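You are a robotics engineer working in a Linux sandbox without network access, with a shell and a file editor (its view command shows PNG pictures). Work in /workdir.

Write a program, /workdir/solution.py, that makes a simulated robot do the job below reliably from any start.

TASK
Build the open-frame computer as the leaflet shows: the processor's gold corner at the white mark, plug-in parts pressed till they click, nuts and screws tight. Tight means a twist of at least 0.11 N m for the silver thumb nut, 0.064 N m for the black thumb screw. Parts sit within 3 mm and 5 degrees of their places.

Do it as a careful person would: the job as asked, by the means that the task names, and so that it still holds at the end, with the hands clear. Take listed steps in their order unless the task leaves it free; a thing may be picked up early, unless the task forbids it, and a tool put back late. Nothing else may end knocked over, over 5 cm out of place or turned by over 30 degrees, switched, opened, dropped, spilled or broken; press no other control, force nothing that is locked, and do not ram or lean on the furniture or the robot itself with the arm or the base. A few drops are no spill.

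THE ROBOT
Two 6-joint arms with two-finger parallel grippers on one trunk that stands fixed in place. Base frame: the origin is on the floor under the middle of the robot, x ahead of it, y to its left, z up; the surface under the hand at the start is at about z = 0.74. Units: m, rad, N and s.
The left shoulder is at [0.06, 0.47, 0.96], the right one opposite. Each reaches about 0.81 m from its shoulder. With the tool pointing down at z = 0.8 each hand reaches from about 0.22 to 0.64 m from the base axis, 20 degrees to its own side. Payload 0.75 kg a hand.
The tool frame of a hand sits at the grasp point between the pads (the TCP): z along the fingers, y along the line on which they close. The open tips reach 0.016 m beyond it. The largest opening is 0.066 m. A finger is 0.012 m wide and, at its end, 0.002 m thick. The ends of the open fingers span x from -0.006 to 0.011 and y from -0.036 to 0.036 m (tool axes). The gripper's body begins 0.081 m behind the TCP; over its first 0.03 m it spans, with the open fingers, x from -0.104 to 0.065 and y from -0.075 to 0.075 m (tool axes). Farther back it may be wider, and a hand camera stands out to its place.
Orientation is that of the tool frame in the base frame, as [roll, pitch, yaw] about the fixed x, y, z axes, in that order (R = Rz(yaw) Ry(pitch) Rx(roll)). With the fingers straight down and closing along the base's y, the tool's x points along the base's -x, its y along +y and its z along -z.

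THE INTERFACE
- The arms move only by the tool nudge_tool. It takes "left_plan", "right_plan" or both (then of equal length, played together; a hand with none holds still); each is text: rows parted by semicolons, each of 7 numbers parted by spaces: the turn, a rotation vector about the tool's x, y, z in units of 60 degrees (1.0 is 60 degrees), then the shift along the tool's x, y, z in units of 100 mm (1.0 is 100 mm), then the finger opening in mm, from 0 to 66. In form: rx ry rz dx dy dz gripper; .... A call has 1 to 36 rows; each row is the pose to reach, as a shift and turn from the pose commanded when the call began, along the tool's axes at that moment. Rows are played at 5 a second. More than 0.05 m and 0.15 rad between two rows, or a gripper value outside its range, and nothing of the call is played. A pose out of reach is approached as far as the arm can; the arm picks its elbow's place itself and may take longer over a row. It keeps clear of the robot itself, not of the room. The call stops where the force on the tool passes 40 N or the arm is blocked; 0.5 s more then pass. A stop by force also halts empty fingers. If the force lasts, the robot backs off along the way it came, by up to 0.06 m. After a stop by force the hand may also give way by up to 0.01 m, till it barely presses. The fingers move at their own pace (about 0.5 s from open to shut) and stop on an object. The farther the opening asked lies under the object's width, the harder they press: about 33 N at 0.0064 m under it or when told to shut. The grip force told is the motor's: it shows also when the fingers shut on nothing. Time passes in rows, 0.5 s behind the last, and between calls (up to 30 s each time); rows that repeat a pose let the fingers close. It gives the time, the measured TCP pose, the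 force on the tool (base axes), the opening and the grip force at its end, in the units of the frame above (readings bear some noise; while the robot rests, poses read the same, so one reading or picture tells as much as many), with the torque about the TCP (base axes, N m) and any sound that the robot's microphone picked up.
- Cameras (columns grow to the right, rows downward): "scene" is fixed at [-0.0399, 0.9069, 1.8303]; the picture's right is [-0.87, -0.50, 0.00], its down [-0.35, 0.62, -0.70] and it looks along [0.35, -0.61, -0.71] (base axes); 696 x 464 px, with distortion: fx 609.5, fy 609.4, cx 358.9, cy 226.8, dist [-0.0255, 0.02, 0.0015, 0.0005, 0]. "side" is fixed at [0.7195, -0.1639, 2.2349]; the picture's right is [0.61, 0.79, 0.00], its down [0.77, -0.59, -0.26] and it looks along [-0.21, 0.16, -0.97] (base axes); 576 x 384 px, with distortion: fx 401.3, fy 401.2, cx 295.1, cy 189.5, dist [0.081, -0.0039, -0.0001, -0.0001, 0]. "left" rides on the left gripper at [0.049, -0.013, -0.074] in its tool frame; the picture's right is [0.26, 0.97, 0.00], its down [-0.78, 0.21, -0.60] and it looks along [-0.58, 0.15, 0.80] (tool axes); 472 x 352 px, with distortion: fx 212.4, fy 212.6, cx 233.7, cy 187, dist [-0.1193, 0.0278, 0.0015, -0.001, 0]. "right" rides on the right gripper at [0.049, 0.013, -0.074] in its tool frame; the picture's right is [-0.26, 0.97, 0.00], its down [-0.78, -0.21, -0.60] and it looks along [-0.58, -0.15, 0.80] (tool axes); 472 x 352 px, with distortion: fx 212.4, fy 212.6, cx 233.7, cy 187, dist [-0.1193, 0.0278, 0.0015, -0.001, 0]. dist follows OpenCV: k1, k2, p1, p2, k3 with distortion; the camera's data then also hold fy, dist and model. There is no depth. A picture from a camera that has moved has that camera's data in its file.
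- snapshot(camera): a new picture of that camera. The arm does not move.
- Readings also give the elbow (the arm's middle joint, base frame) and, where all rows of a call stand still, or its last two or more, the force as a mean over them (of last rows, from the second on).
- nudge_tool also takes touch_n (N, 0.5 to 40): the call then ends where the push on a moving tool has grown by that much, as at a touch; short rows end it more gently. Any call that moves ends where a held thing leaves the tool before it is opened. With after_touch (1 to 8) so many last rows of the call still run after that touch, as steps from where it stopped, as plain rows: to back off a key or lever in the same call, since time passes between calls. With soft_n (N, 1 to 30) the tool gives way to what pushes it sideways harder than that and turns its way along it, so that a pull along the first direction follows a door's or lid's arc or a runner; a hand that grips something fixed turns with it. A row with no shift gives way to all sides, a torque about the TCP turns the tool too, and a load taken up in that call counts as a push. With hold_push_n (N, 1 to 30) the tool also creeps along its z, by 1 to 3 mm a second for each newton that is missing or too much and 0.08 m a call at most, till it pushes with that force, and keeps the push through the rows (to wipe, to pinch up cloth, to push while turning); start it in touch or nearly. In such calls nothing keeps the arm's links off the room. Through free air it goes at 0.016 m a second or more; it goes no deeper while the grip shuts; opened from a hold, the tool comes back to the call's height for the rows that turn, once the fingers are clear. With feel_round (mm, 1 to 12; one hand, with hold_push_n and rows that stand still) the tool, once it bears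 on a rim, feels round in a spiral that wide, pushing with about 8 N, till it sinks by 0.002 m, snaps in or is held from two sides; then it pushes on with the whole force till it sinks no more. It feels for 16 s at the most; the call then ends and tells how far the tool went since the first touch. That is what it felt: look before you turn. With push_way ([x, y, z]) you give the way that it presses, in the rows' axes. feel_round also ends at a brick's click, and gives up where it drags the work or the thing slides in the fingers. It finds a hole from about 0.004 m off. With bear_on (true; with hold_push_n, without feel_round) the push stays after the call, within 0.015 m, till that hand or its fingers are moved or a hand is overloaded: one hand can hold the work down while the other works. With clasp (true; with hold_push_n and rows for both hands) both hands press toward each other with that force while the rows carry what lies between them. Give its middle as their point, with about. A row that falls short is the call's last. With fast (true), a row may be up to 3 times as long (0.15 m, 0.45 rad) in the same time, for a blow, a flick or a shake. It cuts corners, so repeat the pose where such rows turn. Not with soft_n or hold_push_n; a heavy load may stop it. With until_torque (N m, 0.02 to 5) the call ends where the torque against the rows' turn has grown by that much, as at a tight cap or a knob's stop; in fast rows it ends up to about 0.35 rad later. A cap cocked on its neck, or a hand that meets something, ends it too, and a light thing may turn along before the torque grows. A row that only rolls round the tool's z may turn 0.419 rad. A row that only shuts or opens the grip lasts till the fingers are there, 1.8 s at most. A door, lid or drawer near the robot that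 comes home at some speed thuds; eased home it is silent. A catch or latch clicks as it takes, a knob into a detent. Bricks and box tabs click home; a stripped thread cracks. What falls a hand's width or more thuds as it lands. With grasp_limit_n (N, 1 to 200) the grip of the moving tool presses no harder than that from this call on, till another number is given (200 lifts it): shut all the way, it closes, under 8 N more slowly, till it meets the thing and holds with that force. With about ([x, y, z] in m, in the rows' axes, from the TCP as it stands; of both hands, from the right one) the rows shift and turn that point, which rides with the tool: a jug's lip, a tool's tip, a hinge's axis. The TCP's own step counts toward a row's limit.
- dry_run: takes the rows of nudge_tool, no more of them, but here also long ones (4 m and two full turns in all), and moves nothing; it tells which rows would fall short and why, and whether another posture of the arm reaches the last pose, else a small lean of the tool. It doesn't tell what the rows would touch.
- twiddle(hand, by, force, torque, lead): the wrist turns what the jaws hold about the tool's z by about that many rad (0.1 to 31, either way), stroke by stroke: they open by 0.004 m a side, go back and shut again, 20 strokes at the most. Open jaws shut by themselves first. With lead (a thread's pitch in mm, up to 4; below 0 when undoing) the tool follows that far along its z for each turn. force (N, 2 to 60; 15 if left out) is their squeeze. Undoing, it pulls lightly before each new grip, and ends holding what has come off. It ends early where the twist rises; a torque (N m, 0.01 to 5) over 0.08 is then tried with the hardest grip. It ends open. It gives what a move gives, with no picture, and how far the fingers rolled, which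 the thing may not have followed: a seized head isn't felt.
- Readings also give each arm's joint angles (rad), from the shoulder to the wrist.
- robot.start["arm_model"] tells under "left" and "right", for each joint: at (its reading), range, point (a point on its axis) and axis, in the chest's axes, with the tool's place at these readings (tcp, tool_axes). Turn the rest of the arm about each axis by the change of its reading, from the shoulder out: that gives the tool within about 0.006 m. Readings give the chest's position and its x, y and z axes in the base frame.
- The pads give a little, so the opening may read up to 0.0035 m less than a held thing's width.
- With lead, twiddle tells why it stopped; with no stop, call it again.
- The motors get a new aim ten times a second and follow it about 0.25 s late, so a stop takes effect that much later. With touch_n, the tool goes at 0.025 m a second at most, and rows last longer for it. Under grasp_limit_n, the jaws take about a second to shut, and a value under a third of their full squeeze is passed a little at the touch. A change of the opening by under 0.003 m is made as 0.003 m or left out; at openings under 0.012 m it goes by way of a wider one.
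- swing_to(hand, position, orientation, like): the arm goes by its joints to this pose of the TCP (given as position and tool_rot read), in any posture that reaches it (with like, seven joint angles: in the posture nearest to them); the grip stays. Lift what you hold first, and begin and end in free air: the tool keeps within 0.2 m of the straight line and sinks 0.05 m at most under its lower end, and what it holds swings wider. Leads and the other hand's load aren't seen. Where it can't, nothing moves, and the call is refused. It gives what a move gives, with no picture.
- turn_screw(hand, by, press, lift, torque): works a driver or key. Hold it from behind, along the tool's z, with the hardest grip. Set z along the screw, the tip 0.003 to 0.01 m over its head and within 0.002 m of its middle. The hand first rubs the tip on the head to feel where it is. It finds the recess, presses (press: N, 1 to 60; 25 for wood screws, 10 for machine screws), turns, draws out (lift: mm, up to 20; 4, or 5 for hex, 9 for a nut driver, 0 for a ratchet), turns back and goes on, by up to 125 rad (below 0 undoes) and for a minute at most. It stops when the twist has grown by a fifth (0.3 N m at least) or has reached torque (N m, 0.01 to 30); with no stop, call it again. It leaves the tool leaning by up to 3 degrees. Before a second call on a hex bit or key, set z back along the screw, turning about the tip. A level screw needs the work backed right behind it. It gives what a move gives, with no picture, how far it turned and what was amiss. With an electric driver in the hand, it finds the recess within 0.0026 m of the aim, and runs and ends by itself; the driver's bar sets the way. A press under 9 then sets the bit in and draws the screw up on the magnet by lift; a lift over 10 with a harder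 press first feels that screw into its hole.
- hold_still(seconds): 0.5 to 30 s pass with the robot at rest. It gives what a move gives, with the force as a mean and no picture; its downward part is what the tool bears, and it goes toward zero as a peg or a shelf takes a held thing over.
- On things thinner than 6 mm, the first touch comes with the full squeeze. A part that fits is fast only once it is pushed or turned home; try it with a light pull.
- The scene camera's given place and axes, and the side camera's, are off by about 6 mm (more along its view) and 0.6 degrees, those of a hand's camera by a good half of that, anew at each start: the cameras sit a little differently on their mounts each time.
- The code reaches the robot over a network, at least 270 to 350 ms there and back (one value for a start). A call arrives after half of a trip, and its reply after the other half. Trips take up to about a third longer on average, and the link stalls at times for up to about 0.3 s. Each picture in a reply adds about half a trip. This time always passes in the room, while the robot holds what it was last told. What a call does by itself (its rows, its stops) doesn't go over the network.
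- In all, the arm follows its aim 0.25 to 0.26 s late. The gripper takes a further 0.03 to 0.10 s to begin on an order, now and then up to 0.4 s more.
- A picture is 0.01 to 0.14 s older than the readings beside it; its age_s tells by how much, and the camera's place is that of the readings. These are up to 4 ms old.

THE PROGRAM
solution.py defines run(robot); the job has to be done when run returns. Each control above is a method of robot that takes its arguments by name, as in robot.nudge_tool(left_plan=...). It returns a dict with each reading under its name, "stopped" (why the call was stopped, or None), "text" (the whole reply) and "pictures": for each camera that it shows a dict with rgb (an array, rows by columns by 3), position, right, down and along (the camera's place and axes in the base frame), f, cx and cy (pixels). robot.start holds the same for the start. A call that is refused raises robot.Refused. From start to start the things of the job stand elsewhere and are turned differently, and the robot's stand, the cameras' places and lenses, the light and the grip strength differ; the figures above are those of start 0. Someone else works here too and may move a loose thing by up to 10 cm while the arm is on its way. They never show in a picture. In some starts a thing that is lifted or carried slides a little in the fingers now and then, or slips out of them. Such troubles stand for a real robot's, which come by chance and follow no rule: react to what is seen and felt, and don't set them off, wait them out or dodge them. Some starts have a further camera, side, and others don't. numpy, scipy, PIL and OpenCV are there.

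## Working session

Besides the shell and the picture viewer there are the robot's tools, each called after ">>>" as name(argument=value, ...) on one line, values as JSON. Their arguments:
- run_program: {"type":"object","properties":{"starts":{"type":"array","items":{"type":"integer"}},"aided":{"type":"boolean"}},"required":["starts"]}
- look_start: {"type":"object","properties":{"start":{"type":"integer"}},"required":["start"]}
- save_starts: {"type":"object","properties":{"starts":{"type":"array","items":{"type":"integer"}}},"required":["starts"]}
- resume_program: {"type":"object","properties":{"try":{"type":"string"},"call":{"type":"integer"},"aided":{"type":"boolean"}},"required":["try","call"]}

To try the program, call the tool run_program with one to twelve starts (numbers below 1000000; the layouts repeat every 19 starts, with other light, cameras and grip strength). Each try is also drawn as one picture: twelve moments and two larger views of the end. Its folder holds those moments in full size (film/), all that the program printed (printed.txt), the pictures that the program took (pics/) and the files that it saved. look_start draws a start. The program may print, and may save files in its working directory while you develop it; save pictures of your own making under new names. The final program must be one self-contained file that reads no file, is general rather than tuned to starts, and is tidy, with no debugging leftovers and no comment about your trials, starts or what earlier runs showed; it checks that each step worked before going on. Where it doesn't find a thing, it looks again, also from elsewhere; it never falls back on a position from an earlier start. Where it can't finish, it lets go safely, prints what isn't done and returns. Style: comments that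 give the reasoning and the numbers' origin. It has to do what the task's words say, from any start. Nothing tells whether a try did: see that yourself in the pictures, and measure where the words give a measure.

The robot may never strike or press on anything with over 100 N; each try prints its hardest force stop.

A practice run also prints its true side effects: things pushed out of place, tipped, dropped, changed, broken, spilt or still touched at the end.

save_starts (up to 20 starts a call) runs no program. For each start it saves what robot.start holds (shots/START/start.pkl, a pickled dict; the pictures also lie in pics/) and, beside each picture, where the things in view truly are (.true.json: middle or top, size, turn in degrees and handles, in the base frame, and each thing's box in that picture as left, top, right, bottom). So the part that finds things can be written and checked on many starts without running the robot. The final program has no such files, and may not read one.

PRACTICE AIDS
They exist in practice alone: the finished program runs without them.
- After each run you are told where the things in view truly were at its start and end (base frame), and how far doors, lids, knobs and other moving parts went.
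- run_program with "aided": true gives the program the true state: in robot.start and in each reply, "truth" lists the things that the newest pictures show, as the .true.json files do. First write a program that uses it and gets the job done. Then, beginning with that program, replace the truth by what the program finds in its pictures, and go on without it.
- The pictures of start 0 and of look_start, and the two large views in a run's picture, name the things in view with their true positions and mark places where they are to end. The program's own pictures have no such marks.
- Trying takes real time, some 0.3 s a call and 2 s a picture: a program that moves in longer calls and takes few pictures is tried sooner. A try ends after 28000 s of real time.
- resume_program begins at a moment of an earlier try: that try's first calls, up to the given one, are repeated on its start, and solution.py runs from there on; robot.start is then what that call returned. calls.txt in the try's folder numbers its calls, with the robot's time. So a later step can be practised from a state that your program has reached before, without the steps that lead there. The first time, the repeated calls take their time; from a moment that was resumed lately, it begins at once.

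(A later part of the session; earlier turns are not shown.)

```bash
cd /workdir; cat src/k_build.py
```

```text
# ----------------------------------------------------------------------------------------------
# Building the computer.
# ----------------------------------------------------------------------------------------------

# A part's seat on its base, and two heights above the seat (mm): where the part meets the rim of
# its place, and where it has surely got in. twist is what a thread is tightened to (N m).
Step = collections.namedtuple('Step', 'name seat entry inside clicks twist base', defaults=(False, 0, 'frame'))
STEPS = [
    Step('processor', at(0, 0, 21.4), 2.6, 1.2),
    Step('socket frame', at(0, 0, 24.1), 13, 11),
    Step('nut 1', at(0, -44, 30.1), 6.6, 5.5, twist=0.115),
    Step('nut 2', at(0, 44, 30.1), 6.6, 5.5, twist=0.115),
    Step('heat shield', at(53, 0, 21.5), 3.2, 2.4, True),
    Step('memory 1', at(5, 92.2, 19.2), 5.6, 4.2, True),
    Step('memory 2', at(5, 118.2, 19.2), 5.6, 4.2, True),
    Step('cooler', at(0, 0, 26.4), 3.7, 2.8, True),
    Step('fan', at(-35, 0, 31), 32, 29, True, base='cooler'),
    Step('sound card', at(153, -39.8, 18.6), 7.2, 5.6, True),
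    Step('graphics card', at(90, -8, 18.6), 7.2, 5.6, True),
    Step('screw 1', at(98, -116.6, 114.6), 10, 8.8, twist=0.07),
    Step('screw 2', at(160.5, -116.6, 114.6), 10, 8.8, twist=0.07),
    Step('disk', at(115, 166.1, 9), 20.4, 18.6, True)]


def leaning_hands(point, leans):
    """Poses of the hand with its tips on a point, at every yaw and leaning every way by these angles; and the angles."""
    options = [(lean, way, yaw) for lean in leans for way in (range(0, 360, 30) if lean else [0]) for yaw in range(0, 360, 15)]
    lean, way, yaw = np.array(options, float).T
    return pose(rz(way) @ ry(180 + lean) @ rz(way - yaw), point) @ pose(p=-TIP), lean


class Builder(Handler):
    def seats(self, step):
        """The poses that count as seated, in the base's frame."""
        part = self.things[step.name].part
        return step.seat @ (pose(rz(np.arange(0, 360, 15))) if part.round else part.likes)

    def offset(self, step):
        """How far a part is from its seat: the shift (mm, along the base's axes) and the angle (degrees)."""
        thing = self.things[step.name]
        local = inv(self.things[step.base].T) @ thing.T
        d = min((change(seat, local) for seat in self.seats(step)), key=lambda d: norm(d[3:]))
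        return d[:3] / MM, (angle_between(local[:3, 2], Z) if thing.part.round else norm(d[3:])) / DEG

    def report(self, word, step):
        arm = self.things[step.name].arm
        self.note(word, *self.offset(step), *((arm.reply[arm.side + '_contact_force'], arm.width * 1e3) if arm else ()))

    def sits(self, step):
        """Whether a part is in its place, or as far in as it gets before it is pressed or turned."""
        shift, angle = self.offset(step)
        height = step.inside + 1 if step.clicks or step.twist else min(step.inside + 0.5, 2.5)
        return norm(shift[:2]) < 3 and shift[2] < height and angle < (15 if step.twist else 6)

    def build_in(self, step, seated):
        """From here on a part moves with its base. A nut or screw stands on its thread, which is 4.4 mm long."""
        thing, base = self.things[step.name], self.things[step.base]
        local = inv(base.T) @ thing.T
        seat = min(self.seats(step), key=lambda seat: norm(change(seat, local)[3:]))
        if seated:
            self.put_on(thing, base, seat, spread(0.7, 1))
        else:
            self.put_on(thing, base, moved(seat, Z * 4.4 * MM) if step.twist else local, spread(1, 1.5))

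    def look_on(self, arms, step):
        things = [self.things[name] for name in (step.base, step.name) if name != 'frame']
        if things[-1].arm:
            self.loosen_grip(things[-1], 1.5)
        fits = [self.glance(arm, *things).fits[-1] for arm in arms]
        self.note('looked', [(fit.quality, fit.weight) for fit in fits])
        return max(fit.quality for fit in fits)

    def feel_in(self, step, wanted):
        """Sets a part lightly on the rim of its place, and moves it round in growing rings until it sinks in."""
        thing = self.things[step.name]
        self.push(thing.arm, wanted(step.entry), [0, 0, 0, 1, 2, 3], thing.T[:3, 3], 1.5)
        self.report('down', step)
        drift, n = np.zeros(3), np.arange(16)
        for k in range(4):
            shift, _ = self.offset(step)
            if shift[2] < step.inside:
                break
            drift -= 0.5 * self.things[step.base].T[:3, :2] @ shift[:2] * MM
            ring = (spin(2, n * 0.55 + k) @ X) * (1.2 + 0.6 * k) * MM * np.minimum(1, np.minimum(n + 1, 15 - n) / 2)[:, None]
            self.push(thing.arm, moved(wanted(max(step.entry, shift[2] - 1)), drift + ring), [3] * len(n), thing.T[:3, 3], 1.5)
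            self.report('ring', step)

    def press(self, arm, hand, point, most, since):
        """Presses harder step by step until a catch is heard to take, then eases off. The robot stops by itself at 40 N."""
        force = 2
        with contextlib.suppress(Stopped):
            while not self.link.clicked(since) and force < most and (arm.hand - hand)[2, 3] > -6 * MM:
                self.push(arm, hand, force + np.array([1.5, 3, 4.5]), point)
                force += 4.5
                self.note('press', force, (arm.hand - hand)[:3, 3] / MM, arm.reply[arm.side + '_contact_force'])
                if norm(arm.reply[arm.side + '_contact_force']) > 32:
                    break
            self.push(arm, arm.hand, np.linspace(force, 1, 4)[1:], point)

    def insert(self, step, seat):
        """Puts the held part into its place, presses it home if it has a catch, and lets go."""
        thing, base = self.things[step.name], self.things[step.base]
        arm, things, since = thing.arm, [base, thing][step.base == 'frame':], len(self.link.catches)
        # The fan's top ends level with the cooler's, so the fingers must leave it 10 mm short.
        last = 10 if step.name == 'fan' else step.inside - 1 if step.twist else 0

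        def wanted(height):
            # The fan slides down along the cooler's fins, so it comes toward them from the side.
            aside = -base.T[:3, 0] * max(height - step.entry - 4, 0) * 0.7 * (step.name == 'fan')
            return self.hand_for(arm, moved(base.T @ seat, (Z * height + aside) * MM))

        self.clear_for(arm, base.T[:3, 3], (base.T @ seat)[:3, 3])
        self.go(arm, arm.joints_for(wanted(step.entry + 27)))
        arms = self.watch(arm, thing, (step.entry + 27) * MM)
        self.look_on(arms, step)
        self.report('over', step)
        for attempt in range(3):
            # The memory's slots have posts at their ends that stand 10 mm above the rim.
            hover = step.entry + (13 if thing.kind == 'memory' else 7)
            self.settle(arm, lambda: wanted(hover), things, 1.0 * MM, 3.5 * MM, 4)
            self.look_on(arms[:1], step)
            self.report('hover', step)
            if norm(self.offset(step)[0][:2]) > 1.8 or self.offset(step)[1] > 2:
                self.settle(arm, lambda: wanted(hover), things, 1.0 * MM, 3.5 * MM, 3)
            self.feel_in(step, wanted)
            self.look_on(arms, step)
            self.report('seen', step)
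            shift, angle = self.offset(step)
            if shift[2] > step.entry + 1 or norm(shift[:2]) > 3 or angle > 7:
                continue
            heights = np.r_[np.arange(shift[2], last, -2), last]
            self.push(arm, np.array([wanted(height) for height in heights]), [3] * len(heights), thing.T[:3, 3], 1.5)
            self.report('slid', step)
            if step.clicks and not last:
                self.press(arm, wanted(0), thing.T[:3, 3], 22, since)
            if self.link.clicked(since):
                break
            self.look_on(arms, step)
            self.report('home?', step)
            if self.offset(step)[0][2] < max(last + 2, min(step.inside, 3)):
                if not step.clicks:
                    self.push(arm, arm.hand, [2, 1], thing.T[:3, 3])
                break
        else:
            self.slide(arm, wanted(step.entry + 27))
            raise Trouble(f'the {thing.kind} does not go in')
        self.release(arm)
        self.belief.loosen(self.things['frame'].estimate, pushed(0.5))
        if not self.link.clicked(since):
            thing.estimate.value = moved(thing.T, -Z * (last - 4) * MM * (step.name == 'fan'))
            self.belief.loosen(thing.estimate, spread(np.array([0.7, 0.7, 0.5 + last / 2]), 1))
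            self.look_on(arms, step)
            self.report('let go', step)
            if not self.sits(step):
                raise Trouble(f'the {thing.kind} does not sit in its place')
        self.build_in(step, self.link.clicked(since) or not (step.clicks or step.twist))

    def press_top(self, step):
        """Presses a part home with the shut fingertips."""
        thing = self.things[step.name]
        top = np.r_[thing.part.centre[:2], thing.part.shape.high[:, 2].max()]
        # The fan is the same after a quarter turn, so its top is found in its seat.
        point = apply(thing.T, top) if step.name != 'fan' else thing.centre + Z * 46 * MM
        hands, lean = leaning_hands(point, (0, 10, 20, 30))
        # The tips are longest along the tool's x, so that goes across a narrow top.
        long_side = (self.things[step.base].T @ step.seat)[:3, np.argmax(np.ptp(thing.part.shape.outline, axis=0)[:2])]
        arm, k = self.best_hand(hands, (lean / 20) ** 2 + 2 * np.abs(hands[:, :3, 0] @ long_side), 4 * MM, [thing])
        local = inv(thing.T) @ hands[k]
        self.clear_for(arm, thing.T[:3, 3])
        self.go(arm, arm.joints_for(moved(thing.T @ local, Z * 35 * MM)), 35 * MM)
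        self.look_on([arm], step)
        self.report('to press', step)
        if not self.sits(step):
            self.put(thing, thing.T, spread(2, 2), thing.J)
            raise Trouble(f'the {thing.kind} does not sit in its place')
        arm.opening = 3 * MM
        self.settle(arm, lambda: moved(thing.T @ local, Z * 9 * MM), [], 1.2 * MM, 4 * MM)
        since = len(self.link.catches)
        self.push(arm, thing.T @ local, [0, 0, 1, 2, 3], arm.tip)
        self.press(arm, moved(thing.T @ local, -Z * max(self.offset(step)[0][2] - 1, 0) * MM), arm.tip, 30, since)
        self.slide(arm, moved(arm.hand, Z * 35 * MM))
        self.belief.loosen(self.things['frame'].estimate, pushed(0.5))
        self.belief.loosen(thing.estimate, spread(np.array([0.5, 0.5, 2]), 1))

    def latch(self, step, since):
        """Presses a part till it clicks. If twice is not enough, it is taken out and put in anew."""
        thing = self.things[step.name]
        for attempt in range(6):
            if self.link.clicked(since):
                return self.build_in(step, True)
            if attempt == 2:
                self.put(thing, thing.T, spread(1, 1), thing.J)
                self.bring(step)
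            elif attempt < 5:
                self.press_top(step)
        raise Trouble(f'the {thing.kind} does not click')

    def tighten(self, step):
        """Turns a nut or screw down by strokes of nearly a full turn of the wrist; its thread takes some six turns.

        The pads roll off a head that stands still for 0.6 rad. So a long stroke ends at the first sign
        of a twist, and the full twist is then given by slow, short strokes, each from a fresh grip.
        """
        thing = self.things[step.name]
        width, tips = thing.part.grips[0].width, Z * (thing.part.shape.high[:, 2].max() - 8 * MM)
        wide, shut = width + 12 * MM, 0 if thing.kind == 'nut' else width - 8 * MM
        hands, lean = leaning_hands(apply(thing.T, tips), (0, 3, 6, 9, 12, 15, 18))
        arm, k = self.best_hand(hands, lean / 2, wide - 2 * MM, [thing])
        self.park(self.other(arm))
        self.approach(arm, thing, inv(thing.T) @ hands[k], wide)
        self.note('twist', arm.side, arm.hand[:3, 2], (arm.tip - apply(thing.T, tips)) * 1e3, arm.q)

        def stroke(start, angle, pace, twist, press=False):
            """Whether the twist was reached."""
            arm.hover()
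            arm.roll(start - arm.q[5], wide)
            self.note('off', (apply(thing.T, tips) - arm.tip) * 1e3)
            if norm(apply(thing.T, tips) - arm.tip) > 3 * MM:
                self.settle(arm, lambda: moved(arm.hand, apply(thing.T, tips) - arm.tip), [], 1.2 * MM, 1.5 * MM)
            self.fingers_to(arm, shut, 1)
            if not -2.6 * MM < arm.width - width < 3 * MM:
                self.put(thing, thing.T, spread(2, 5), thing.J)
                raise Trouble(f'the {thing.kind} is not on its thread')
            if press:
                self.push(arm, arm.hand, [2, 4], arm.tip)
            with contextlib.suppress(Stopped):
                arm.roll(angle, shut, pace, until_torque=twist)
            self.note('rolled', arm.q[5] - start, arm.width * 1e3, arm.reply[arm.side + '_grasp_force'], arm.reply[arm.side + '_wrist_torque'], arm.reply[arm.side + '_contact_force'])
            sunk = min((arm.q[5] - start) / (2 * np.pi) * 0.7 * MM, (thing.estimate.value - step.seat)[2, 3])
            thing.estimate.value = moved(thing.estimate.value, -Z * sunk)
            return 'torque' in str(arm.reply['stopped'])

        low, high = arm.LOW[5] + 0.05, arm.HIGH[5] - 0.05
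        for count in range(13):
            stroke(low, high - low, 0.2, 0.04, count in (0, 1, 8, 9))
            start = np.clip(arm.q[5], low, high - 0.9)
            if arm.reply['stopped'] and any(stroke(start, 0.5, 0.03, step.twist) for _ in range(3)):
                # A little more, for a margin: the pads slip before they can harm the thread.
                with contextlib.suppress(Stopped):
                    arm.roll(0.15, shut, 0.03)
                self.note('tight', arm.width * 1e3, arm.reply[arm.side + '_wrist_torque'])
                break
        else:
            self.put(thing, thing.T, spread(2, 5), thing.J)
            raise Trouble(f'the {thing.kind} does not get tight')
        arm.hover()
        self.release(arm)
        self.belief.loosen(self.things['frame'].estimate, pushed(1))
        self.build_in(step, True)

    def find_again(self, step):
        """A part that was lost sight of is mostly where it last was, or has dropped into its place."""
        thing = self.things[step.name]
        if thing.centre[2] > TABLE:
            poses, seat = [thing.T], self.things[step.base].T @ step.seat
            if norm(thing.centre - apply(seat, thing.part.centre)) < 0.06:
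                poses += [moved(seat, Z * height * MM) for height in (0, step.inside)]
            if thing.part.round and len(poses) == 1:
                return self.find(thing)
            thing.found, views = True, []
            for _ in range(2):
                views.append(self.look(thing.centre, min(0.115 + 1.5 * thing.part.shape.radius, 0.27), (60, 45, 75), earlier=views, skip=thing))
            thing.found = False
            evidence = self.evidence(views)
            guesses = [self.weigh(thing, evidence, T, spread(2 + 0.03 * thing.part.shape.radius / MM, 4), lying=T is poses[0]) for T in poses]
            self.note('again', *[f'{g.merit:.2f}/{g.colour:.2f}' for g in guesses])
            for guess in sorted(guesses, key=lambda guess: -guess.merit):
                if guess.colour > 0.3 and self.adopt(thing, guess, 0.4):
                    return
        self.find(thing)

    def bring(self, step):
        """Takes a part to its place, by way of other grips if need be."""
        thing, base = self.things[step.name], self.things[step.base]
        lift = Z * step.inside * MM * bool(step.twist or step.name == 'fan')
        for _ in range(6):
            if not thing.found:
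                self.find_again(step)
                if self.sits(step):
                    return self.build_in(step, not (step.clicks or step.twist))
            leg = self.plan(thing, moved(base.T @ self.seats(step), lift))
            self.note('LEG', step.name, leg.arm.side, leg.cost, leg.last, (thing.T @ leg.grip.hand)[:3, 2], (leg.goal @ leg.grip.carried)[:3, 2],
                      leg.goal[:3, 3], leg.goal[2, :3], leg.grip.hand is leg.grip.carried)
            seat = inv(base.T) @ moved(leg.goal, -lift)
            if not thing.arm:
                self.pick(thing, leg)
                if norm(change(inv(leg.grip.carried), thing.estimate.value)[3:]) > 10 * DEG:
                    continue
            if leg.last:
                return self.insert(step, seat)
            self.set_down(thing, leg)
        raise Trouble(f'the {thing.kind} could not be turned the right way up')

    def recover(self, thing):
        """After a mishap: takes the hands away from what they touch, and doubts what may have moved."""
        for arm in self.arms:
            with contextlib.suppress(Trouble):
                arm.hover()
            close = self.path_room(arm, arm.q[None])[0] < 12 * MM
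            if arm.held and not arm.holds():
                self.detach(arm)
            with contextlib.suppress(Trouble):
                if close and not arm.held:
                    self.release(arm)
            with contextlib.suppress(Trouble):
                if close or arm.held:
                    self.follow(arm, self.through(self.rising(arm, arm.q)[:3]), 10 * MM)
        if thing.arm:
            self.find_swing(thing, inv(thing.estimate.value), np.arange(-36, 37, 6), [thing.arm])
        frame = self.things['frame']
        if norm((thing.centre - frame.centre)[:2]) < 0.25:
            self.belief.loosen(frame.estimate, pushed(2))
            with contextlib.suppress(Trouble):
                self.look(frame.centre, 0.3, (70, 55))
        thing.found = bool(thing.arm or thing.base)

    def install(self, step):
        thing, since = self.things[step.name], len(self.link.catches)
        thing.found &= not thing.part.round  # So far a nut or screw is only known roughly.
        for _ in range(6):
            try:
                if not thing.base:
                    self.bring(step)
                if step.twist:
                    self.tighten(step)
                if step.clicks:
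                    self.latch(step, since)
                return
            except Trouble as trouble:
                print(f'{step.name}: {trouble}; trying again')
                self.note('TROUBLE', step.name, trouble)
                self.recover(thing)
        raise Trouble(f'the {thing.kind} could not be fitted')

    def check_catches(self):
        """If a catch was heard to let go, all the plug-in parts are pressed again until it has taken."""
        steps = [step for step in STEPS if step.clicks]
        for step in steps[::-1]:
            if sum(self.link.catches) < len(steps):
                with contextlib.suppress(Trouble):
                    self.press_top(step)
        if sum(self.link.catches) < len(steps):
            raise Trouble('a plug-in part has come loose again')

    def let_go(self, arm):
        """Puts what a hand holds back into its holder or on a free spot; failing that, on whatever is under it."""
        thing = arm.held
        try:
            goals = self.spots(thing)[:20] if thing.part.stands else self.in_holder(thing)[0][None]
            self.set_down(thing, self.plan(thing, goals))
        except Trouble:
            if arm.held:
                with contextlib.suppress(Trouble):
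                    arm.play(arm.ik(moved(arm.command, -Z * np.arange(1, 36)[:, None] * 8 * MM)), touch_n=8)
                self.release(arm)

    def finish(self):
        for arm in self.arms:
            with contextlib.suppress(Trouble):
                if arm.held:
                    self.let_go(arm)
            with contextlib.suppress(Trouble):
                self.park(arm)
```

```bash
cd /workdir; cat src/j_hand.py
```

```text
# ----------------------------------------------------------------------------------------------
# Choosing grips. A part that lies the wrong way up or too far off is set down once or twice on
# its way, and taken anew.
# ----------------------------------------------------------------------------------------------

Leg = collections.namedtuple('Leg', 'cost arm grip opening goal last')
BACK = 45 * MM  # a hand comes and leaves along its fingers by this much


def backed(hand, distance):
    return hand @ pose(p=-Z * distance)


class Planner(Surveyor):
    SET_DOWN = 3.0  # the price of one more grip; leaning the hand by 40 degrees costs 1

    @staticmethod
    def reach_costs(arm, hands):
        """A price for each pose of the hand, by reach alone. A level hand is clumsier than one that points down."""
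        costs = np.full(hands.shape[:-2], np.inf)
        lowest = (hands[..., 2, :3] @ np.vstack([BODY.outline, TIP]).T).min(-1) + hands[..., 2, 3]
        able = (lowest > TABLE - MM) & (np.linalg.norm(apply(hands, -Z * arm.HAND) - arm.shoulder, axis=-1) < 0.62)
        hands = hands[able]
        costs[able] = (sum(effort(arm.joints_for(h)) for h in (hands, backed(hands, BACK), moved(hands, Z * BACK))) / 3
                       + 2 * np.maximum(hands[:, 2, 2] + 0.5, 0))
        return costs

    def grip_room(self, arm, hand, width, obstacles, margins):
        """The widest of some openings that fits at a grip, and the room that it leaves."""
        q = arm.joints_for(np.array([backed(hand, d) for d in (0, 8 * MM, 20 * MM, BACK)]))
        rooms = [(self.hand_room(arm, q, opening, obstacles).min(), opening)
                 for opening in np.minimum(width + 2 * MM * np.array(margins), arm.OPEN)]
        return max(rooms, key=lambda r: min(r[0], 3 * MM) + 0.1 * r[1])

    def spots(self, thing, count=500):
        """Random poses in which a part can stand on a bare, flat piece of the table or of a tray."""
        part, heights = thing.part, self.heights(thing)
        window = np.ones((7, 7), np.uint8)
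        high = cv2.dilate(np.maximum(heights, self.clutter), window)
        low = cv2.erode(heights, window)
        turns = np.array([aligning(up, Z) for up in part.stands])
        R = rz(RANDOM.uniform(0, 360, 12 * count)) @ turns[RANDOM.integers(len(turns), size=12 * count)]
        xy = RANDOM.uniform((0.24, -0.52), (0.68, 0.52), (len(R), 2))
        poses = resting(part.shape, R, xy, 0)
        under = MAP.cells(apply(poses, part.cloud[::max(1, len(part.cloud) // 120)]))
        top, bottom = high[under].max(1), low[under].min(1)
        flat = (top - bottom < 1.5 * MM) & (top < 8 * MM)
        if self.things['leaflet'].found:  # A sheet of paper falls over at a touch.
            flat &= apply(inv(self.things['leaflet'].T), poses[:, :3, 3])[:, 0] < -0.1
        return moved(poses[flat], top[flat, None] * Z)[:count]

    def chain(self, thing, goals, spots):
        """The first leg of the cheapest way to one of the goals, if need be by way of some of the spots."""
        part, poses = thing.part, np.concatenate([thing.T[None], spots, goals])
        ways = [(arm, grip) for arm in self.arms for grip in part.grips]
        if thing.arm:
            ways.append((thing.arm, Grip(*[inv(thing.estimate.value)] * 2, thing.arm.width, 0)))
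        take, give = (np.hstack([self.reach_costs(arm, poses[:, None] @ np.array([grip[side] for _, grip in group]))
                                 for arm, group in itertools.groupby(ways, lambda way: way[0])]) for side in (0, 1))
        take += [grip.price for _, grip in ways]
        give[0] = np.inf
        give[1:1 + len(spots)] += self.SET_DOWN + np.linalg.norm(spots[:, :3, 3] - poses[0, :3, 3], axis=1)[:, None]
        openings, tested = {}, set()
        if thing.arm:
            take[0], take[1:, -1], take[0, -1] = np.inf, np.inf, 0
            tested.add((0, 0, len(ways) - 1))
        obstacles = self.obstacles(thing.arm or self.arms[0], [thing], other=False)

        # Room is costly to test, so it is only tested along the chain that looks best, until one has passed.
        for _ in range(1500):
            left = np.where(np.arange(len(poses)) > len(spots), 0, np.inf)
            for _ in range(3 if len(spots) else 0):
                left = np.minimum(left, (take + (give + left[:, None]).min(0)).min(1))
            onward = (give + left[:, None]).min(0)
            cost, stops, p = (take[0] + onward).min(), [], 0
            if cost == np.inf:
                break
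            while p <= len(spots):
                k = np.argmin(take[p] + onward)
                stops += [(0, p, k), (1, p := np.argmin(give[:, k] + left), k)]
            if tested.issuperset(stops):
                _, p, k = stops[1]
                return Leg(cost, *ways[k], openings.get((0, k)), poses[p], p > len(spots))
            for giving, p, k in (stop for stop in stops if stop not in tested):
                arm, grip = ways[k]
                hand = poses[p] @ grip[giving]
                if giving:
                    room = min(self.grip_room(arm, hand, grip.width, obstacles, [margin])[0] for margin in (0, 4))
                else:
                    room, openings[p, k] = self.grip_room(arm, hand, grip.width, obstacles + [(part.shape, poses[p])], (10, 7, 5, 3))
                # If nothing else will do, a finger may brush along a wall: the soft joints give way by that much.
                (take, give)[giving][p, k] += np.exp(-room / (2 * MM)) + 8 * (room < -MM) if room > -2.6 * MM else np.inf
                tested.add((giving, p, k))
                if room < 0:
                    break
        return Leg(np.inf, *[None] * 5)

    def plan(self, thing, goals):
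        if thing.part.round and not thing.arm:  # Its grips are given for a pose in which its own y is level.
            x, y, z = thing.T[:3, 2]
            thing.estimate.value = pose(spin(2, np.arctan2(y, x)) @ spin(1, np.arccos(np.clip(z, -1, 1))), thing.T[:3, 3])
        leg = self.chain(thing, goals, goals[:0])
        for _ in range(3):
            if leg.cost > self.SET_DOWN + 2 and thing.part.stands:
                leg = min(leg, self.chain(thing, goals, self.spots(thing)), key=lambda leg: leg.cost)
            if leg.arm:
                return leg
        raise Trouble(f'no way to take the {thing.kind} to its place')

    def best_hand(self, hands, prices, width, skip=()):
        """The arm that is best placed for one of these poses of the hand, and which one."""
        obstacles = self.obstacles(self.arms[0], skip, other=False)
        costs = np.array([self.reach_costs(arm, hands) + prices + 0.05 * travel(arm.q, arm.joints_for(hands)) for arm in self.arms])
        for a, k in zip(*np.unravel_index(np.argsort(costs, axis=None)[:np.isfinite(costs).sum()], costs.shape)):
            if self.grip_room(self.arms[a], hands[k], width, obstacles, [0])[0] > 0:
                return self.arms[a], k
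        raise Trouble('no hand can reach there')


# ----------------------------------------------------------------------------------------------
# Taking a part, and setting it down.
# ----------------------------------------------------------------------------------------------

class Handler(Planner):
    def settle(self, arm, wanted, things, sideways, upward, tries=5):
        """Brings the hand to the pose wanted(), which gets better known with each look at these things.

        Each wobble leaves the joints a little elsewhere, by some 0.5 mm sideways and 2 mm in height.
        """
        seen = None
        for attempt in range(tries):
            self.slide(arm, wanted(), wobble=1.6)
            if norm((arm.hand - wanted())[:3, 3]) > 14 * MM:
                break
            arm.resync(0.8 / (attempt + 1))
            if seen is None or norm(arm.hand[:3, 3] - seen) > 4 * MM:
                view, seen = self.glance(arm, *things), arm.hand[:3, 3]
                self.note('fits', [(fit.quality, fit.weight) for fit in view.fits])
            off = change(arm.hand, wanted())
            self.note('settle', off[:3] / MM, off[3:] / DEG)
            if max((norm(off[:2]) + 0.02 * norm(off[3:])) / sideways, abs(off[2]) / upward) < 1 + 0.15 * attempt:
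                return
        if norm((arm.hand - wanted())[:3, 3]) > max(2.5 * MM, 2 * upward):
            raise Trouble('something is in the way of the hand')

    def push(self, arm, hand, forces, point, wobble=1.2):
        """Aims at a pose and leans down beyond it, so that the soft joints give these forces (one a row) through a point."""
        forces = -Z * np.array(forces, float)[:, None]
        q = np.broadcast_to(arm.joints_for(hand), (len(forces), 6))
        wrenches = np.c_[forces, np.cross(point - arm.hand[:3, 3], forces)]
        rows = q - arm.sag(q[-1]) + wrenches @ arm.jacobian(q[-1]) * arm.GIVE
        arm.play(arm.wobbling(rows, wobble, 4))

    def fingers_to(self, arm, opening, rows=2):
        arm.play([arm.ik(arm.command)] * rows, opening)

    def approach(self, arm, thing, grip, opening):
        """Puts the open fingers round a thing, guided by the hand's own camera."""
        self.clear_for(arm, thing.T[:3, 3])
        self.go(arm, arm.joints_for(backed(thing.T @ grip, BACK)), arm.OPEN)
        view, loose = self.glance(arm), [thing] * (not thing.base)
        if loose:
            self.confirm(thing, view)
        arm.opening = opening
        depth = TIP[2] - apply(inv(grip), thing.part.cloud)[:, 2].clip(-0.01).min()
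        self.settle(arm, lambda: backed(thing.T @ grip, depth + 5 * MM), loose, 2.5 * MM, 5 * MM, 2)
        self.settle(arm, lambda: thing.T @ grip, loose, 1.2 * MM, max(0.8 * MM, depth / 6), 7)

    def pick(self, thing, leg):
        arm, grip = leg.arm, leg.grip
        self.approach(arm, thing, grip.hand, leg.opening)
        self.fingers_to(arm, max(grip.width - 12 * MM, 0), 4)
        self.note('shut', arm.width * 1e3, grip.width * 1e3)
        self.check_grip(arm, grip.width)
        arm.grasp, arm.slips = arm.width, self.link.slips
        self.attach(thing, arm, grip.hand)
        if grip.carried is grip.hand:
            self.slide(arm, moved(arm.hand, Z * self.lift(thing)), 10 * MM)
            self.loosen_grip(thing)
            self.glance(arm, thing)
        else:
            self.hoist(thing, grip)
        self.note('lifted', arm.width * 1e3, change(inv(grip.carried), thing.estimate.value) / np.repeat([MM, DEG], 3))

    @staticmethod
    def check_grip(arm, width):
        """The pads give, so the opening reads 1 to 3.5 mm less than what they hold."""
        if not -5.5 * MM < arm.width - width < 3.5 * MM:
            raise Trouble('the fingers do not hold the part')

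    def lift(self, thing):
        """How far a thing has to rise to be free of what is round it."""
        heights = np.arange(20, 65, 5) * MM
        points = apply(moved(thing.T, heights[:, None] * Z), thing.part.cloud)
        rooms = self.room(points, 0, self.obstacles(thing.arm, other=False))
        return heights[np.argmax(np.minimum(rooms, 12 * MM))]

    def hoist(self, thing, grip):
        """Draws one end of a part straight up till it dangles, with the fingers pointing down as far as they can."""
        arm = thing.arm
        length = np.ptp(thing.part.shape.outline @ grip.carried[:3, 2])
        self.slide(arm, moved(arm.hand, Z * 25 * MM), 10 * MM)
        tip, upright = np.r_[arm.tip[:2], TABLE + length + 45 * MM], turn_of(aligning(arm.hand[:3, 2], -Z))
        share, shift = (a.ravel() for a in np.meshgrid(np.linspace(0, 1, 9), np.arange(0, 0.25, 0.01)))
        inward = unit((arm.shoulder - tip) * [1, 1, 0]) * shift[:, None]
        q = arm.joints_for(pose(turn(share[:, None] * upright) @ arm.hand[:3, :3], tip + inward) @ pose(p=-TIP))
        path = self.through([arm.q, q[np.argmin(effort(q) - 3 * share + shift / 0.08 + 0.3 * travel(arm.q, q))]])
        self.follow(arm, path, 14 * MM)
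        self.find_swing(thing, grip.carried, np.arange(-90, 91, 12), [arm])

    def find_swing(self, thing, grip, angles, arms):
        """Finds how far a thing has swung about the line between the pads, as seen by the cameras of these arms."""
        arm = thing.arm
        views = [self.glance(each) for each in arms]
        self.detach(arm)
        thing.found = False
        evidence = self.evidence(views)
        poses = np.array([turned(arm.hand @ inv(grip), arm.hand[:3, 1] * angle * DEG, apply(arm.hand, TIP * 0.7)) for angle in angles])
        scores = sum(e.score(thing.part.shape, poses)[0] * norm(e.T[:3, 3] - thing.centre) ** 2 for e in evidence)
        guesses = []
        for T in poses[np.argsort(-scores)[:6]]:
            about = lever(T[:3, 3] - arm.tip) @ both(arm.hand[:3, :3])
            guesses.append(self.weigh(thing, evidence, T, about @ spread(np.array([3, 1, 3]), np.array([2, 8, 2])) @ about.T,
                                      lever(T[:3, 3] - arm.hand[:3, 3]) @ arm.errors(arm.q), lying=False))
        self.note('swing', *[f'{g.merit:.2f}@{change(arm.hand @ inv(grip), g.T)[3:] @ arm.hand[:3, 1] / DEG:.0f}' for g in guesses])
        self.adopt(thing, max(guesses, key=lambda guess: guess.merit), -np.inf)
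        self.attach(thing, arm, grip)

    def watch(self, arm, thing, down):
        """Sends the other hand to look on from the side: a hand's own camera hardly sees a flat part swing between the pads."""
        other, points = self.other(arm), apply(thing.T, thing.part.cloud[::5])
        points = points[points[:, 2] < np.median(points[:, 2])]

        def price(cameras):
            return 2 * (1 - np.abs(cameras[:, :3, 2] @ arm.hand[:3, 1]))

        for distance in np.array([0, 0.05, 0.12, 0.22, 0.35]) + 0.15 + thing.part.shape.radius:
            with contextlib.suppress(Trouble):
                elevations = (40, 30, 50) if distance < 0.33 else (30, 20, 40)
                self.go(other, self.viewpoint(other, points.mean(0) - Z * down / 2, distance, elevations, points, price, thing,
                                              [(BODY, moved(arm.hand, -Z * down))]), other.OPEN)
                return [other, arm]
        return [arm]

    def attach(self, thing, arm, grip):
        """From here on the thing rides with the hand. Shutting has turned its faces to the pads and centred it."""
        hand, T = arm.hand, thing.T
        J = both(hand[:3, :3].T) @ (thing.J - lever(T[:3, 3] - hand[:3, 3]) @ arm.errors(arm.q))
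        local = inv(hand) @ T
        face = (local @ grip)[:3, 1]
        local = turned(local, turn_of(aligning(face, Y)), np.zeros(3))
        local = moved(local, -Y * (local @ grip)[1, 3])
        about = lever(local[:3, 3])
        keep = about @ np.diag([1, 0, 1, 0, 1, 0]) @ np.linalg.inv(about)
        self.belief.redefine(thing.estimate, local, keep @ J, about @ spread(np.array([1, 0.8, 1]), np.array([1.2, 3, 1.2])) @ about.T)
        thing.base, thing.arm, arm.held = None, arm, thing

    def loosen_grip(self, thing, size=1.0):
        """A thing may have slid between the pads, or swung about them."""
        about = lever(thing.estimate.value[:3, 3] - TIP / 2)
        self.belief.loosen(thing.estimate, about @ spread(np.array([1, 0.1, 1]) * size, np.array([0.2, 3, 0.2]) * size) @ about.T)

    def detach(self, arm):
        thing = arm.held
        self.put(thing, thing.T, spread(1.5, 2), thing.J)
        thing.arm = arm.held = None

    def hand_for(self, arm, T):
        """The hand's pose that puts what it holds at T."""
        return T @ inv(arm.held.estimate.value)

    def release(self, arm):
        """Opens by 4 mm a side, if the fingers are on something, and backs off."""
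        if arm.held or arm.opening < arm.width - MM:
            self.fingers_to(arm, min(arm.width + 9 * MM, arm.OPEN))
        if arm.held:
            self.detach(arm)
        self.slide(arm, backed(arm.hand, BACK))

    def set_down(self, thing, leg):
        """Stands the held part on a spot. One that is held off its centre of mass swings, so the other hand looks on."""
        arm, up = thing.arm, leg.goal[2, :3]
        self.clear_for(arm, leg.goal[:3, 3])
        self.go(arm, arm.joints_for(self.hand_for(arm, moved(leg.goal, Z * 30 * MM))))
        heavy = thing.part.mass > 0.05
        arms = self.watch(arm, thing, 30 * MM) if heavy else [arm]

        def look():
            if heavy:
                self.find_swing(thing, inv(thing.estimate.value), np.arange(-36, 37, 6), arms)
            else:
                self.loosen_grip(thing, 2)
                self.glance(arm, thing)
            self.note('tilt', angle_between(thing.T[:3, :3] @ up, Z) / DEG, (thing.T - leg.goal)[:3, 3] * 1e3)
            return angle_between(thing.T[:3, :3] @ up, Z)

        look()
        for _ in range(3):
            self.settle(arm, lambda: self.hand_for(arm, moved(leg.goal, Z * 9 * MM)), [], 4 * MM, 5 * MM, 3)
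            if look() < 4 * DEG or not heavy:
                break
        self.push(arm, self.hand_for(arm, leg.goal), [0, 0, 1, 2, 3], thing.centre)
        for _ in range(3):
            if not heavy or look() < 3.5 * DEG:
                break
            # Standing on one edge, it is turned upright about its foot.
            foot = np.r_[(thing.centre - thing.T[:3, :3] @ up * (thing.centre[2] - TABLE))[:2], TABLE]
            upright = turned(arm.hand, turn_of(aligning(thing.T[:3, :3] @ up, Z)), foot)
            self.push(arm, changed(arm.hand, np.linspace(0, 1, 6)[:, None] * change(arm.hand, upright)), [3] * 6, thing.centre)
        self.push(arm, arm.hand, [1.5], thing.centre)
        self.release(arm)
        self.belief.loosen(thing.estimate, spread(3, 4))
        if thing.part.round:
            self.inspect(thing, thing.centre)
        else:
            with contextlib.suppress(Trouble):
                self.confirm(thing, self.glance(arm))
```

```bash
cd /workdir; cut -c1-190 runs/022_start97/log.txt | grep -v "settle\|fits\|looked" | head -150
```

```text
8 20 refit left tray 0.299 179 0.217 [-1.3 -13.9 5.6]
12 27 seek graphics card 0 0.7 0.337 0 [0.583 -0.349 0.766] [0.997 -0.073 -0.017]
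14 41 seek graphics card 1 0.62 0.415 1 [0.583 -0.35 0.768] [0.997 -0.068 -0.039]
14 41 seek fan 0 0.588 0.263 0 [0.605 0.302 0.788] [-0 -0.039 0.999]
16 54 seek fan 1 0.656 0.641 1 [0.604 0.305 0.792] [0.002 0.005 1]
18 66 seek fan 2 0.718 0.662 2 [0.607 0.304 0.789] [-0.067 -0.056 0.996]
20 76 seek fan 3 0.587 0.581 3 [0.605 0.301 0.789] [0 -0.01 1]
26 97 marks n0.84@304,-315 n0.80@297,-243 n0.67@269,-408 s0.59@267,-410 s0.55@291,-376 s0.55@220,-374 n0.51@216,-508 n0.47@214,-410 n0.38@211,-384
27 103 MARK surveyed
27 103 not found []
27 103 STEP processor
27 103 LEG processor left 2.15 True [-0.004 -0.364 -0.931] [0.004 -0.382 -0.924] [0.366 -0.061 0.762] [0.001 0 1] True
29 108 confirm processor 0.533
34 116 shut 38.9 37
36 118 lifted 38.9 [1 -0.1 -1.3 0.4 1.7 0.1]
41 136 over [-4.1 -4.2 32.2] 0.742 [-2.3 1.8 -1.3] 38.9
49 149 refit frame 0.237 520 0.446 [-1 -1.2 -0.4]
49 149 hover [2.2 2.4 3.4] 0.912 [-1 1.6 -1.9] 38.9
53 158 down [-1.9 3.5 1.4] 0.671 [-4.7 5.6 1] 38.9
54 163 ring [-0.009 0.836 -0.115] 0.489 [4.8 -6.3 -0.7] 38.9
55 163 refit frame 0.271 497 0.404 [-0.442 -0.755 -0.448]
56 163 seen [-0.884 0.556 -0.814] 1.8 [4.8 -6.3 -0.7] 38.9
57 167 slid [-0.5 0.5 -1.7] 0.316 [6.2 -9.9 -1.5] 38.9
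58 167 refit frame 0.262 504 0.397 [-0.502 -0.811 -0.479]
59 167 home? [-0.5 0.4 -2.1] 0.745 [6.2 -9.9 -1.5] 38.9
63 174 refit frame 0.286 569 0.375 [-0.19 -0.787 -0.532]
64 174 let go [-0.4 -0.1 -3.8] 0.931
64 174    truth processor 174 [0.355 -0.062 0.763] -90 0 [0.761 0.766]
64 174    truth processor 174 [0.355 -0.062 0.763] -90 0 [0.761 0.766]
65 177 MARK processor
65 177 TOOK processor 73.4 real 426
65 177 STEP heat shield
65 177 LEG heat shield left 2.1 True [-0.004 0.392 -0.92] [0.004 -0.382 -0.924] [0.418 -0.062 0.762] [-0.002 -0.001 1] True
67 185 confirm heat shield 0.382
75 199 shut 21.2 22
77 200 lifted 21.2 [-0.7 0 -1.2 -0.2 0.2 -0.5]
82 219 over [-1.2 -4.6 34.2] 0.684 [5.6 -7.4 -0.9] 21.2
90 232 refit frame 0.239 505 0.422 [-1.4 -1.3 -1.1]
90 232 hover [1.7 3 2.7] 0.303 [3.4 -2.8 -1.4] 21.2
95 242 down [-0.6 0.7 3] 0.186 [0 0 1.6] 21.2
96 247 ring [-0.4 0.5 2.9] 0.449 [0.1 0.2 1.2] 21.2
97 252 ring [-0.9 1.2 2.8] 0.578 [-6.3 6.9 1.8] 21.2
98 257 ring [-0.2 -0.2 2.8] 0.247 [-4.2 5.7 1.6] 21.2
99 261 ring [-0.9 -0 2.6] 0.422 [-7.5 10.1 2.5] 21.2
100 261 refit frame 0.246 505 0.283 [-1.8 -1.2 -0.6]
101 261 seen [-1.7 -0.8 0.3] 0.444 [-7.5 10.1 2.5] 21.2
102 266 slid [-0.877 -0.408 0.458] 0.122 [-0.5 0.1 2.9] 21.2
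103 268 press 6.5 [-0.9 0.1 -1.4] [2.5 -3.7 6.7]
104 270 press 11 [-0.8 0.2 -1.7] [-0.2 -2 12.7]
105 272   * nudge_tool None heard: snap
105 272 press 15.5 [-0.4 0.3 -3] [9.2 -12.7 17.1]
109 279 MARK heat shield
109 279 TOOK heat shield 102 real 582
109 279 STEP memory 1
109 279 LEG memory 1 left 0.597 True [-0.128 0.006 -0.992] [0.132 0.002 -0.991] [0.369 0.029 0.76] [-0.002 -0.001 1] True
112 287 confirm memory 1 0.549
123 307 shut 5.9 7
125 309 lifted 5.9 [-1.9 -0.1 0.1 2 -1.9 0.8]
129 323 over [-2 -1.1 41.8] 7.27 [-2.7 4.4 -1.2] 5.9
134 331 hover [1.5 -0.2 16.8] 0.599 [5 -6.6 -0.5] 5.9
135 335 down [0.1 -0.3 6.2] 0.309 [-1.9 2.3 1.9] 5.9
136 340 ring [0.2 -0.3 5.3] 0.242 [1.6 -2.5 4.1] 5.9
137 345 ring [0.2 -0.1 5] 0.315 [4.4 -5.2 3.3] 5.9
138 350 ring [0.2 -0.1 5] 0.198 [-3.9 4.9 1.4] 5.9
139 355 ring [0.2 0 4.8] 0.14 [5.6 -6.8 4.8] 5.9
141 355 seen [-0.3 -0.3 5.6] 0.305 [5.6 -6.8 4.8] 5.9
142 359 slid [-0.2 -0.4 5] 0.197 [-0.8 0.2 11.3] 5.9
143 361 press 6.5 [-0.3 -0.3 4.2] [0.4 0.3 14.5]
144 363   * nudge_tool None heard: snap
144 363 press 11 [-0.253 0.177 0.027] [1 -2.2 18.4]
148 370 MARK memory 1
148 370 TOOK memory 1 90.8 real 715
148 370 STEP memory 2
148 370 LEG memory 2 left 0.604 True [0.002 -0.004 -1] [0.002 0.001 -1] [0.37 0.056 0.76] [0.002 0.001 1] True
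151 383 confirm memory 2 0.464
160 399 shut 5.9 7
162 401 lifted 5.9 [-1.8 1.4 -0.9 0.4 -2.8 0.6]
166 409 over [-4.9 -3 42.9] 5.6 [-2.8 3.1 0.4] 5.9
171 417 hover [-1.8 0.1 18.5] 0.716 [-1.3 1.1 -0.3] 5.9
175 426 down [0.2 -1.6 8.9] 0.507 [-2.4 2 5.3] 5.9
176 431 ring [-2.5 3.8 5.4] 0.668 [-5.8 8.5 0.9] 5.9
177 436 ring [-0.1 1 4.6] 0.54 [1.6 -2.7 4.4] 5.9
178 441 ring [-0.2 0.9 4.5] 0.511 [-1.5 3.2 3.1] 5.9
179 446 ring [-0.1 0.9 4.4] 0.591 [-1.6 2.4 2.2] 5.9
181 446 seen [-0.4 1.3 4.8] 1.02 [-1.6 2.4 2.2] 5.9
182 450 slid [-0.4 1.2 4.8] 0.269 [-6.8 9.3 7.6] 5.9
183 452 press 6.5 [-0.3 1.3 4.7] [-2.9 3.6 13.2]
184 454 press 11 [-0.3 0.9 3.2] [-1 3.1 20.5]
185 456 press 15.5 [-0.3 0.7 2.7] [1.6 0.9 25.7]
186 459 press 20 [-0.2 1.1 2] [-1.4 3.1 31.5]
187 461 press 24.5 [-0.7 1.2 -2.3] [0.7 -0.5 34]
190 463 home? [0.4 0.7 2.7] 0.97 [-0.9 2.3 -2] 5.9
194 469 let go [-0 4.2 3.7] 6.5
194 469    truth memory module 469 [0.36 0.029 0.779] 90 3 [0.76 0.799]
194 469    truth memory module 469 [0.36 0.056 0.783] -90 1 [0.763 0.803]
194 469    truth memory holder 469 [0.412 0.271 0.754] -90 0 [0.74 0.768]
194 469    truth memory holder 469 [0.412 0.271 0.754] -90 0 [0.74 0.768]
194 469 TROUBLE memory 2 the memory does not sit in its place
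208 504 again 0.69/0.82 0.70/0.81 0.69/0.80
211 515 to press [0 -0 2.1] 1.63
217 528 press 6.5 [-0.1 -0 2.4] [1.6 -1.7 12.8]
218 530 press 11 [-0.3 0.5 2.4] [0.7 -0.3 21.3]
219 532 press 15.5 [-0.3 1 2.4] [-4.6 7.1 26.7]
220 534 press 20 [-0.1 1 2.4] [2.3 -3.3 35.5]
224 540 to press [0.1 0.1 1.7] 0.795
229 551 press 6.5 [0.7 0 2.9] [3 -4.6 13.2]
230 553 press 11 [0.6 0.9 2.7] [3.4 -3.6 21.3]
231 555 press 15.5 [0.7 1.4 2.6] [-1 3.2 27.6]
232 558 press 20 [0.8 1.6 2.4] [-0.8 2.9 35.4]
234 562 LEG memory 2 left 0.817 True [0.144 0.008 -0.989] [0.133 0.002 -0.991] [0.371 0.057 0.76] [0.002 0.002 1] True
236 566 confirm memory 2 0.556
243 579 shut 5.9 7
245 581 lifted 5.9 [-0.5 0.3 -4 2.9 -1.1 -0.6]
249 589 over [-1.4 -1.8 40.4] 0.862 [-5.5 8.6 -0.2] 5.9
256 602 hover [0.5 1.4 15.5] 0.527 [2.2 -3.1 -3.2] 5.9
257 606 down [0.3 -0.8 6.7] 0.128 [-1.5 3.3 3.6] 5.9
258 611 ring [0.4 -0.2 4.9] 0.221 [-1.1 1.4 1.4] 5.9
259 615 ring [0.3 -0.1 4.8] 0.222 [-2 1.5 1.4] 5.9
260 620 ring [0.3 0.2 4.8] 0.474 [-0.7 1.7 0.4] 5.9
261 625 ring [0.2 0.4 4.7] 0.252 [-0.5 0.5 1.5] 5.9
263 625 seen [0.8 0.4 5] 0.597 [-0.5 0.5 1.5] 5.9
264 630 slid [0.7 0.2 4.2] 0.231 [-3 4.9 7.1] 5.9
265 632 press 6.5 [0.8 0.3 3.4] [-0.1 -0.4 14]
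266 634 press 11 [0.8 0.2 2.9] [2.5 -3.1 19.9]
267 636 press 15.5 [0.9 0.3 2.8] [0.7 0 25.6]
268 638 press 20 [0.9 0.7 1.9] [0.5 1.5 33.1]
271 641 home? [0.8 0.2 2.4] 1.23 [-2.3 2.5 -0.6] 5.9
275 646 let go [0.9 2.2 3] 4.34
275 646    truth memory module 646 [0.36 0.029 0.779] 90 5 [0.76 0.799]
275 646    truth memory module 646 [0.36 0.056 0.783] -90 2 [0.763 0.803]
275 646    truth memory holder 646 [0.412 0.271 0.754] -90 0 [0.74 0.768]
275 646    truth memory holder 646 [0.412 0.271 0.754] -90 0 [0.74 0.768]
278 657 to press [0.4 0.2 2.5] 2.93
284 670 press 6.5 [-1 -0.3 2.9] [1.4 -1.5 13.6]
285 672 press 11 [-1 -0.3 2.9] [2.2 -2.7 20]
286 674 press 15.5 [-0.7 2 2.6] [-2.8 4.3 26.2]
287 676   * nudge_tool stopped in row 6 (left hand): the force on the tool passed its limit at 40 N (the readings are from after the stop); the commanded pose is now the measured one stopped
290 679 to press [0.1 0.3 2.1] 1.66
291 683 TROUBLE memory 2 something is in the way of the hand
299 702 to press [0.1 0.3 1.9] 1.79
300 706 TROUBLE memory 2 something is in the way of the hand
308 724 to press [0.2 0.3 1.8] 1.83
309 728 TROUBLE memory 2 something is in the way of the hand
317 747 to press [0.2 0.3 1.8] 1.84
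318 751 TROUBLE memory 2 something is in the way of the hand
326 770 to press [0.1 0.3 1.8] 1.84
327 773 TROUBLE memory 2 something is in the way of the hand
332 784 FAILED memory 2 Trouble('the memory could not be fitted')
334 789 MARK memory 2
334 789 TOOK memory 2 419 real 1.29e+03
```

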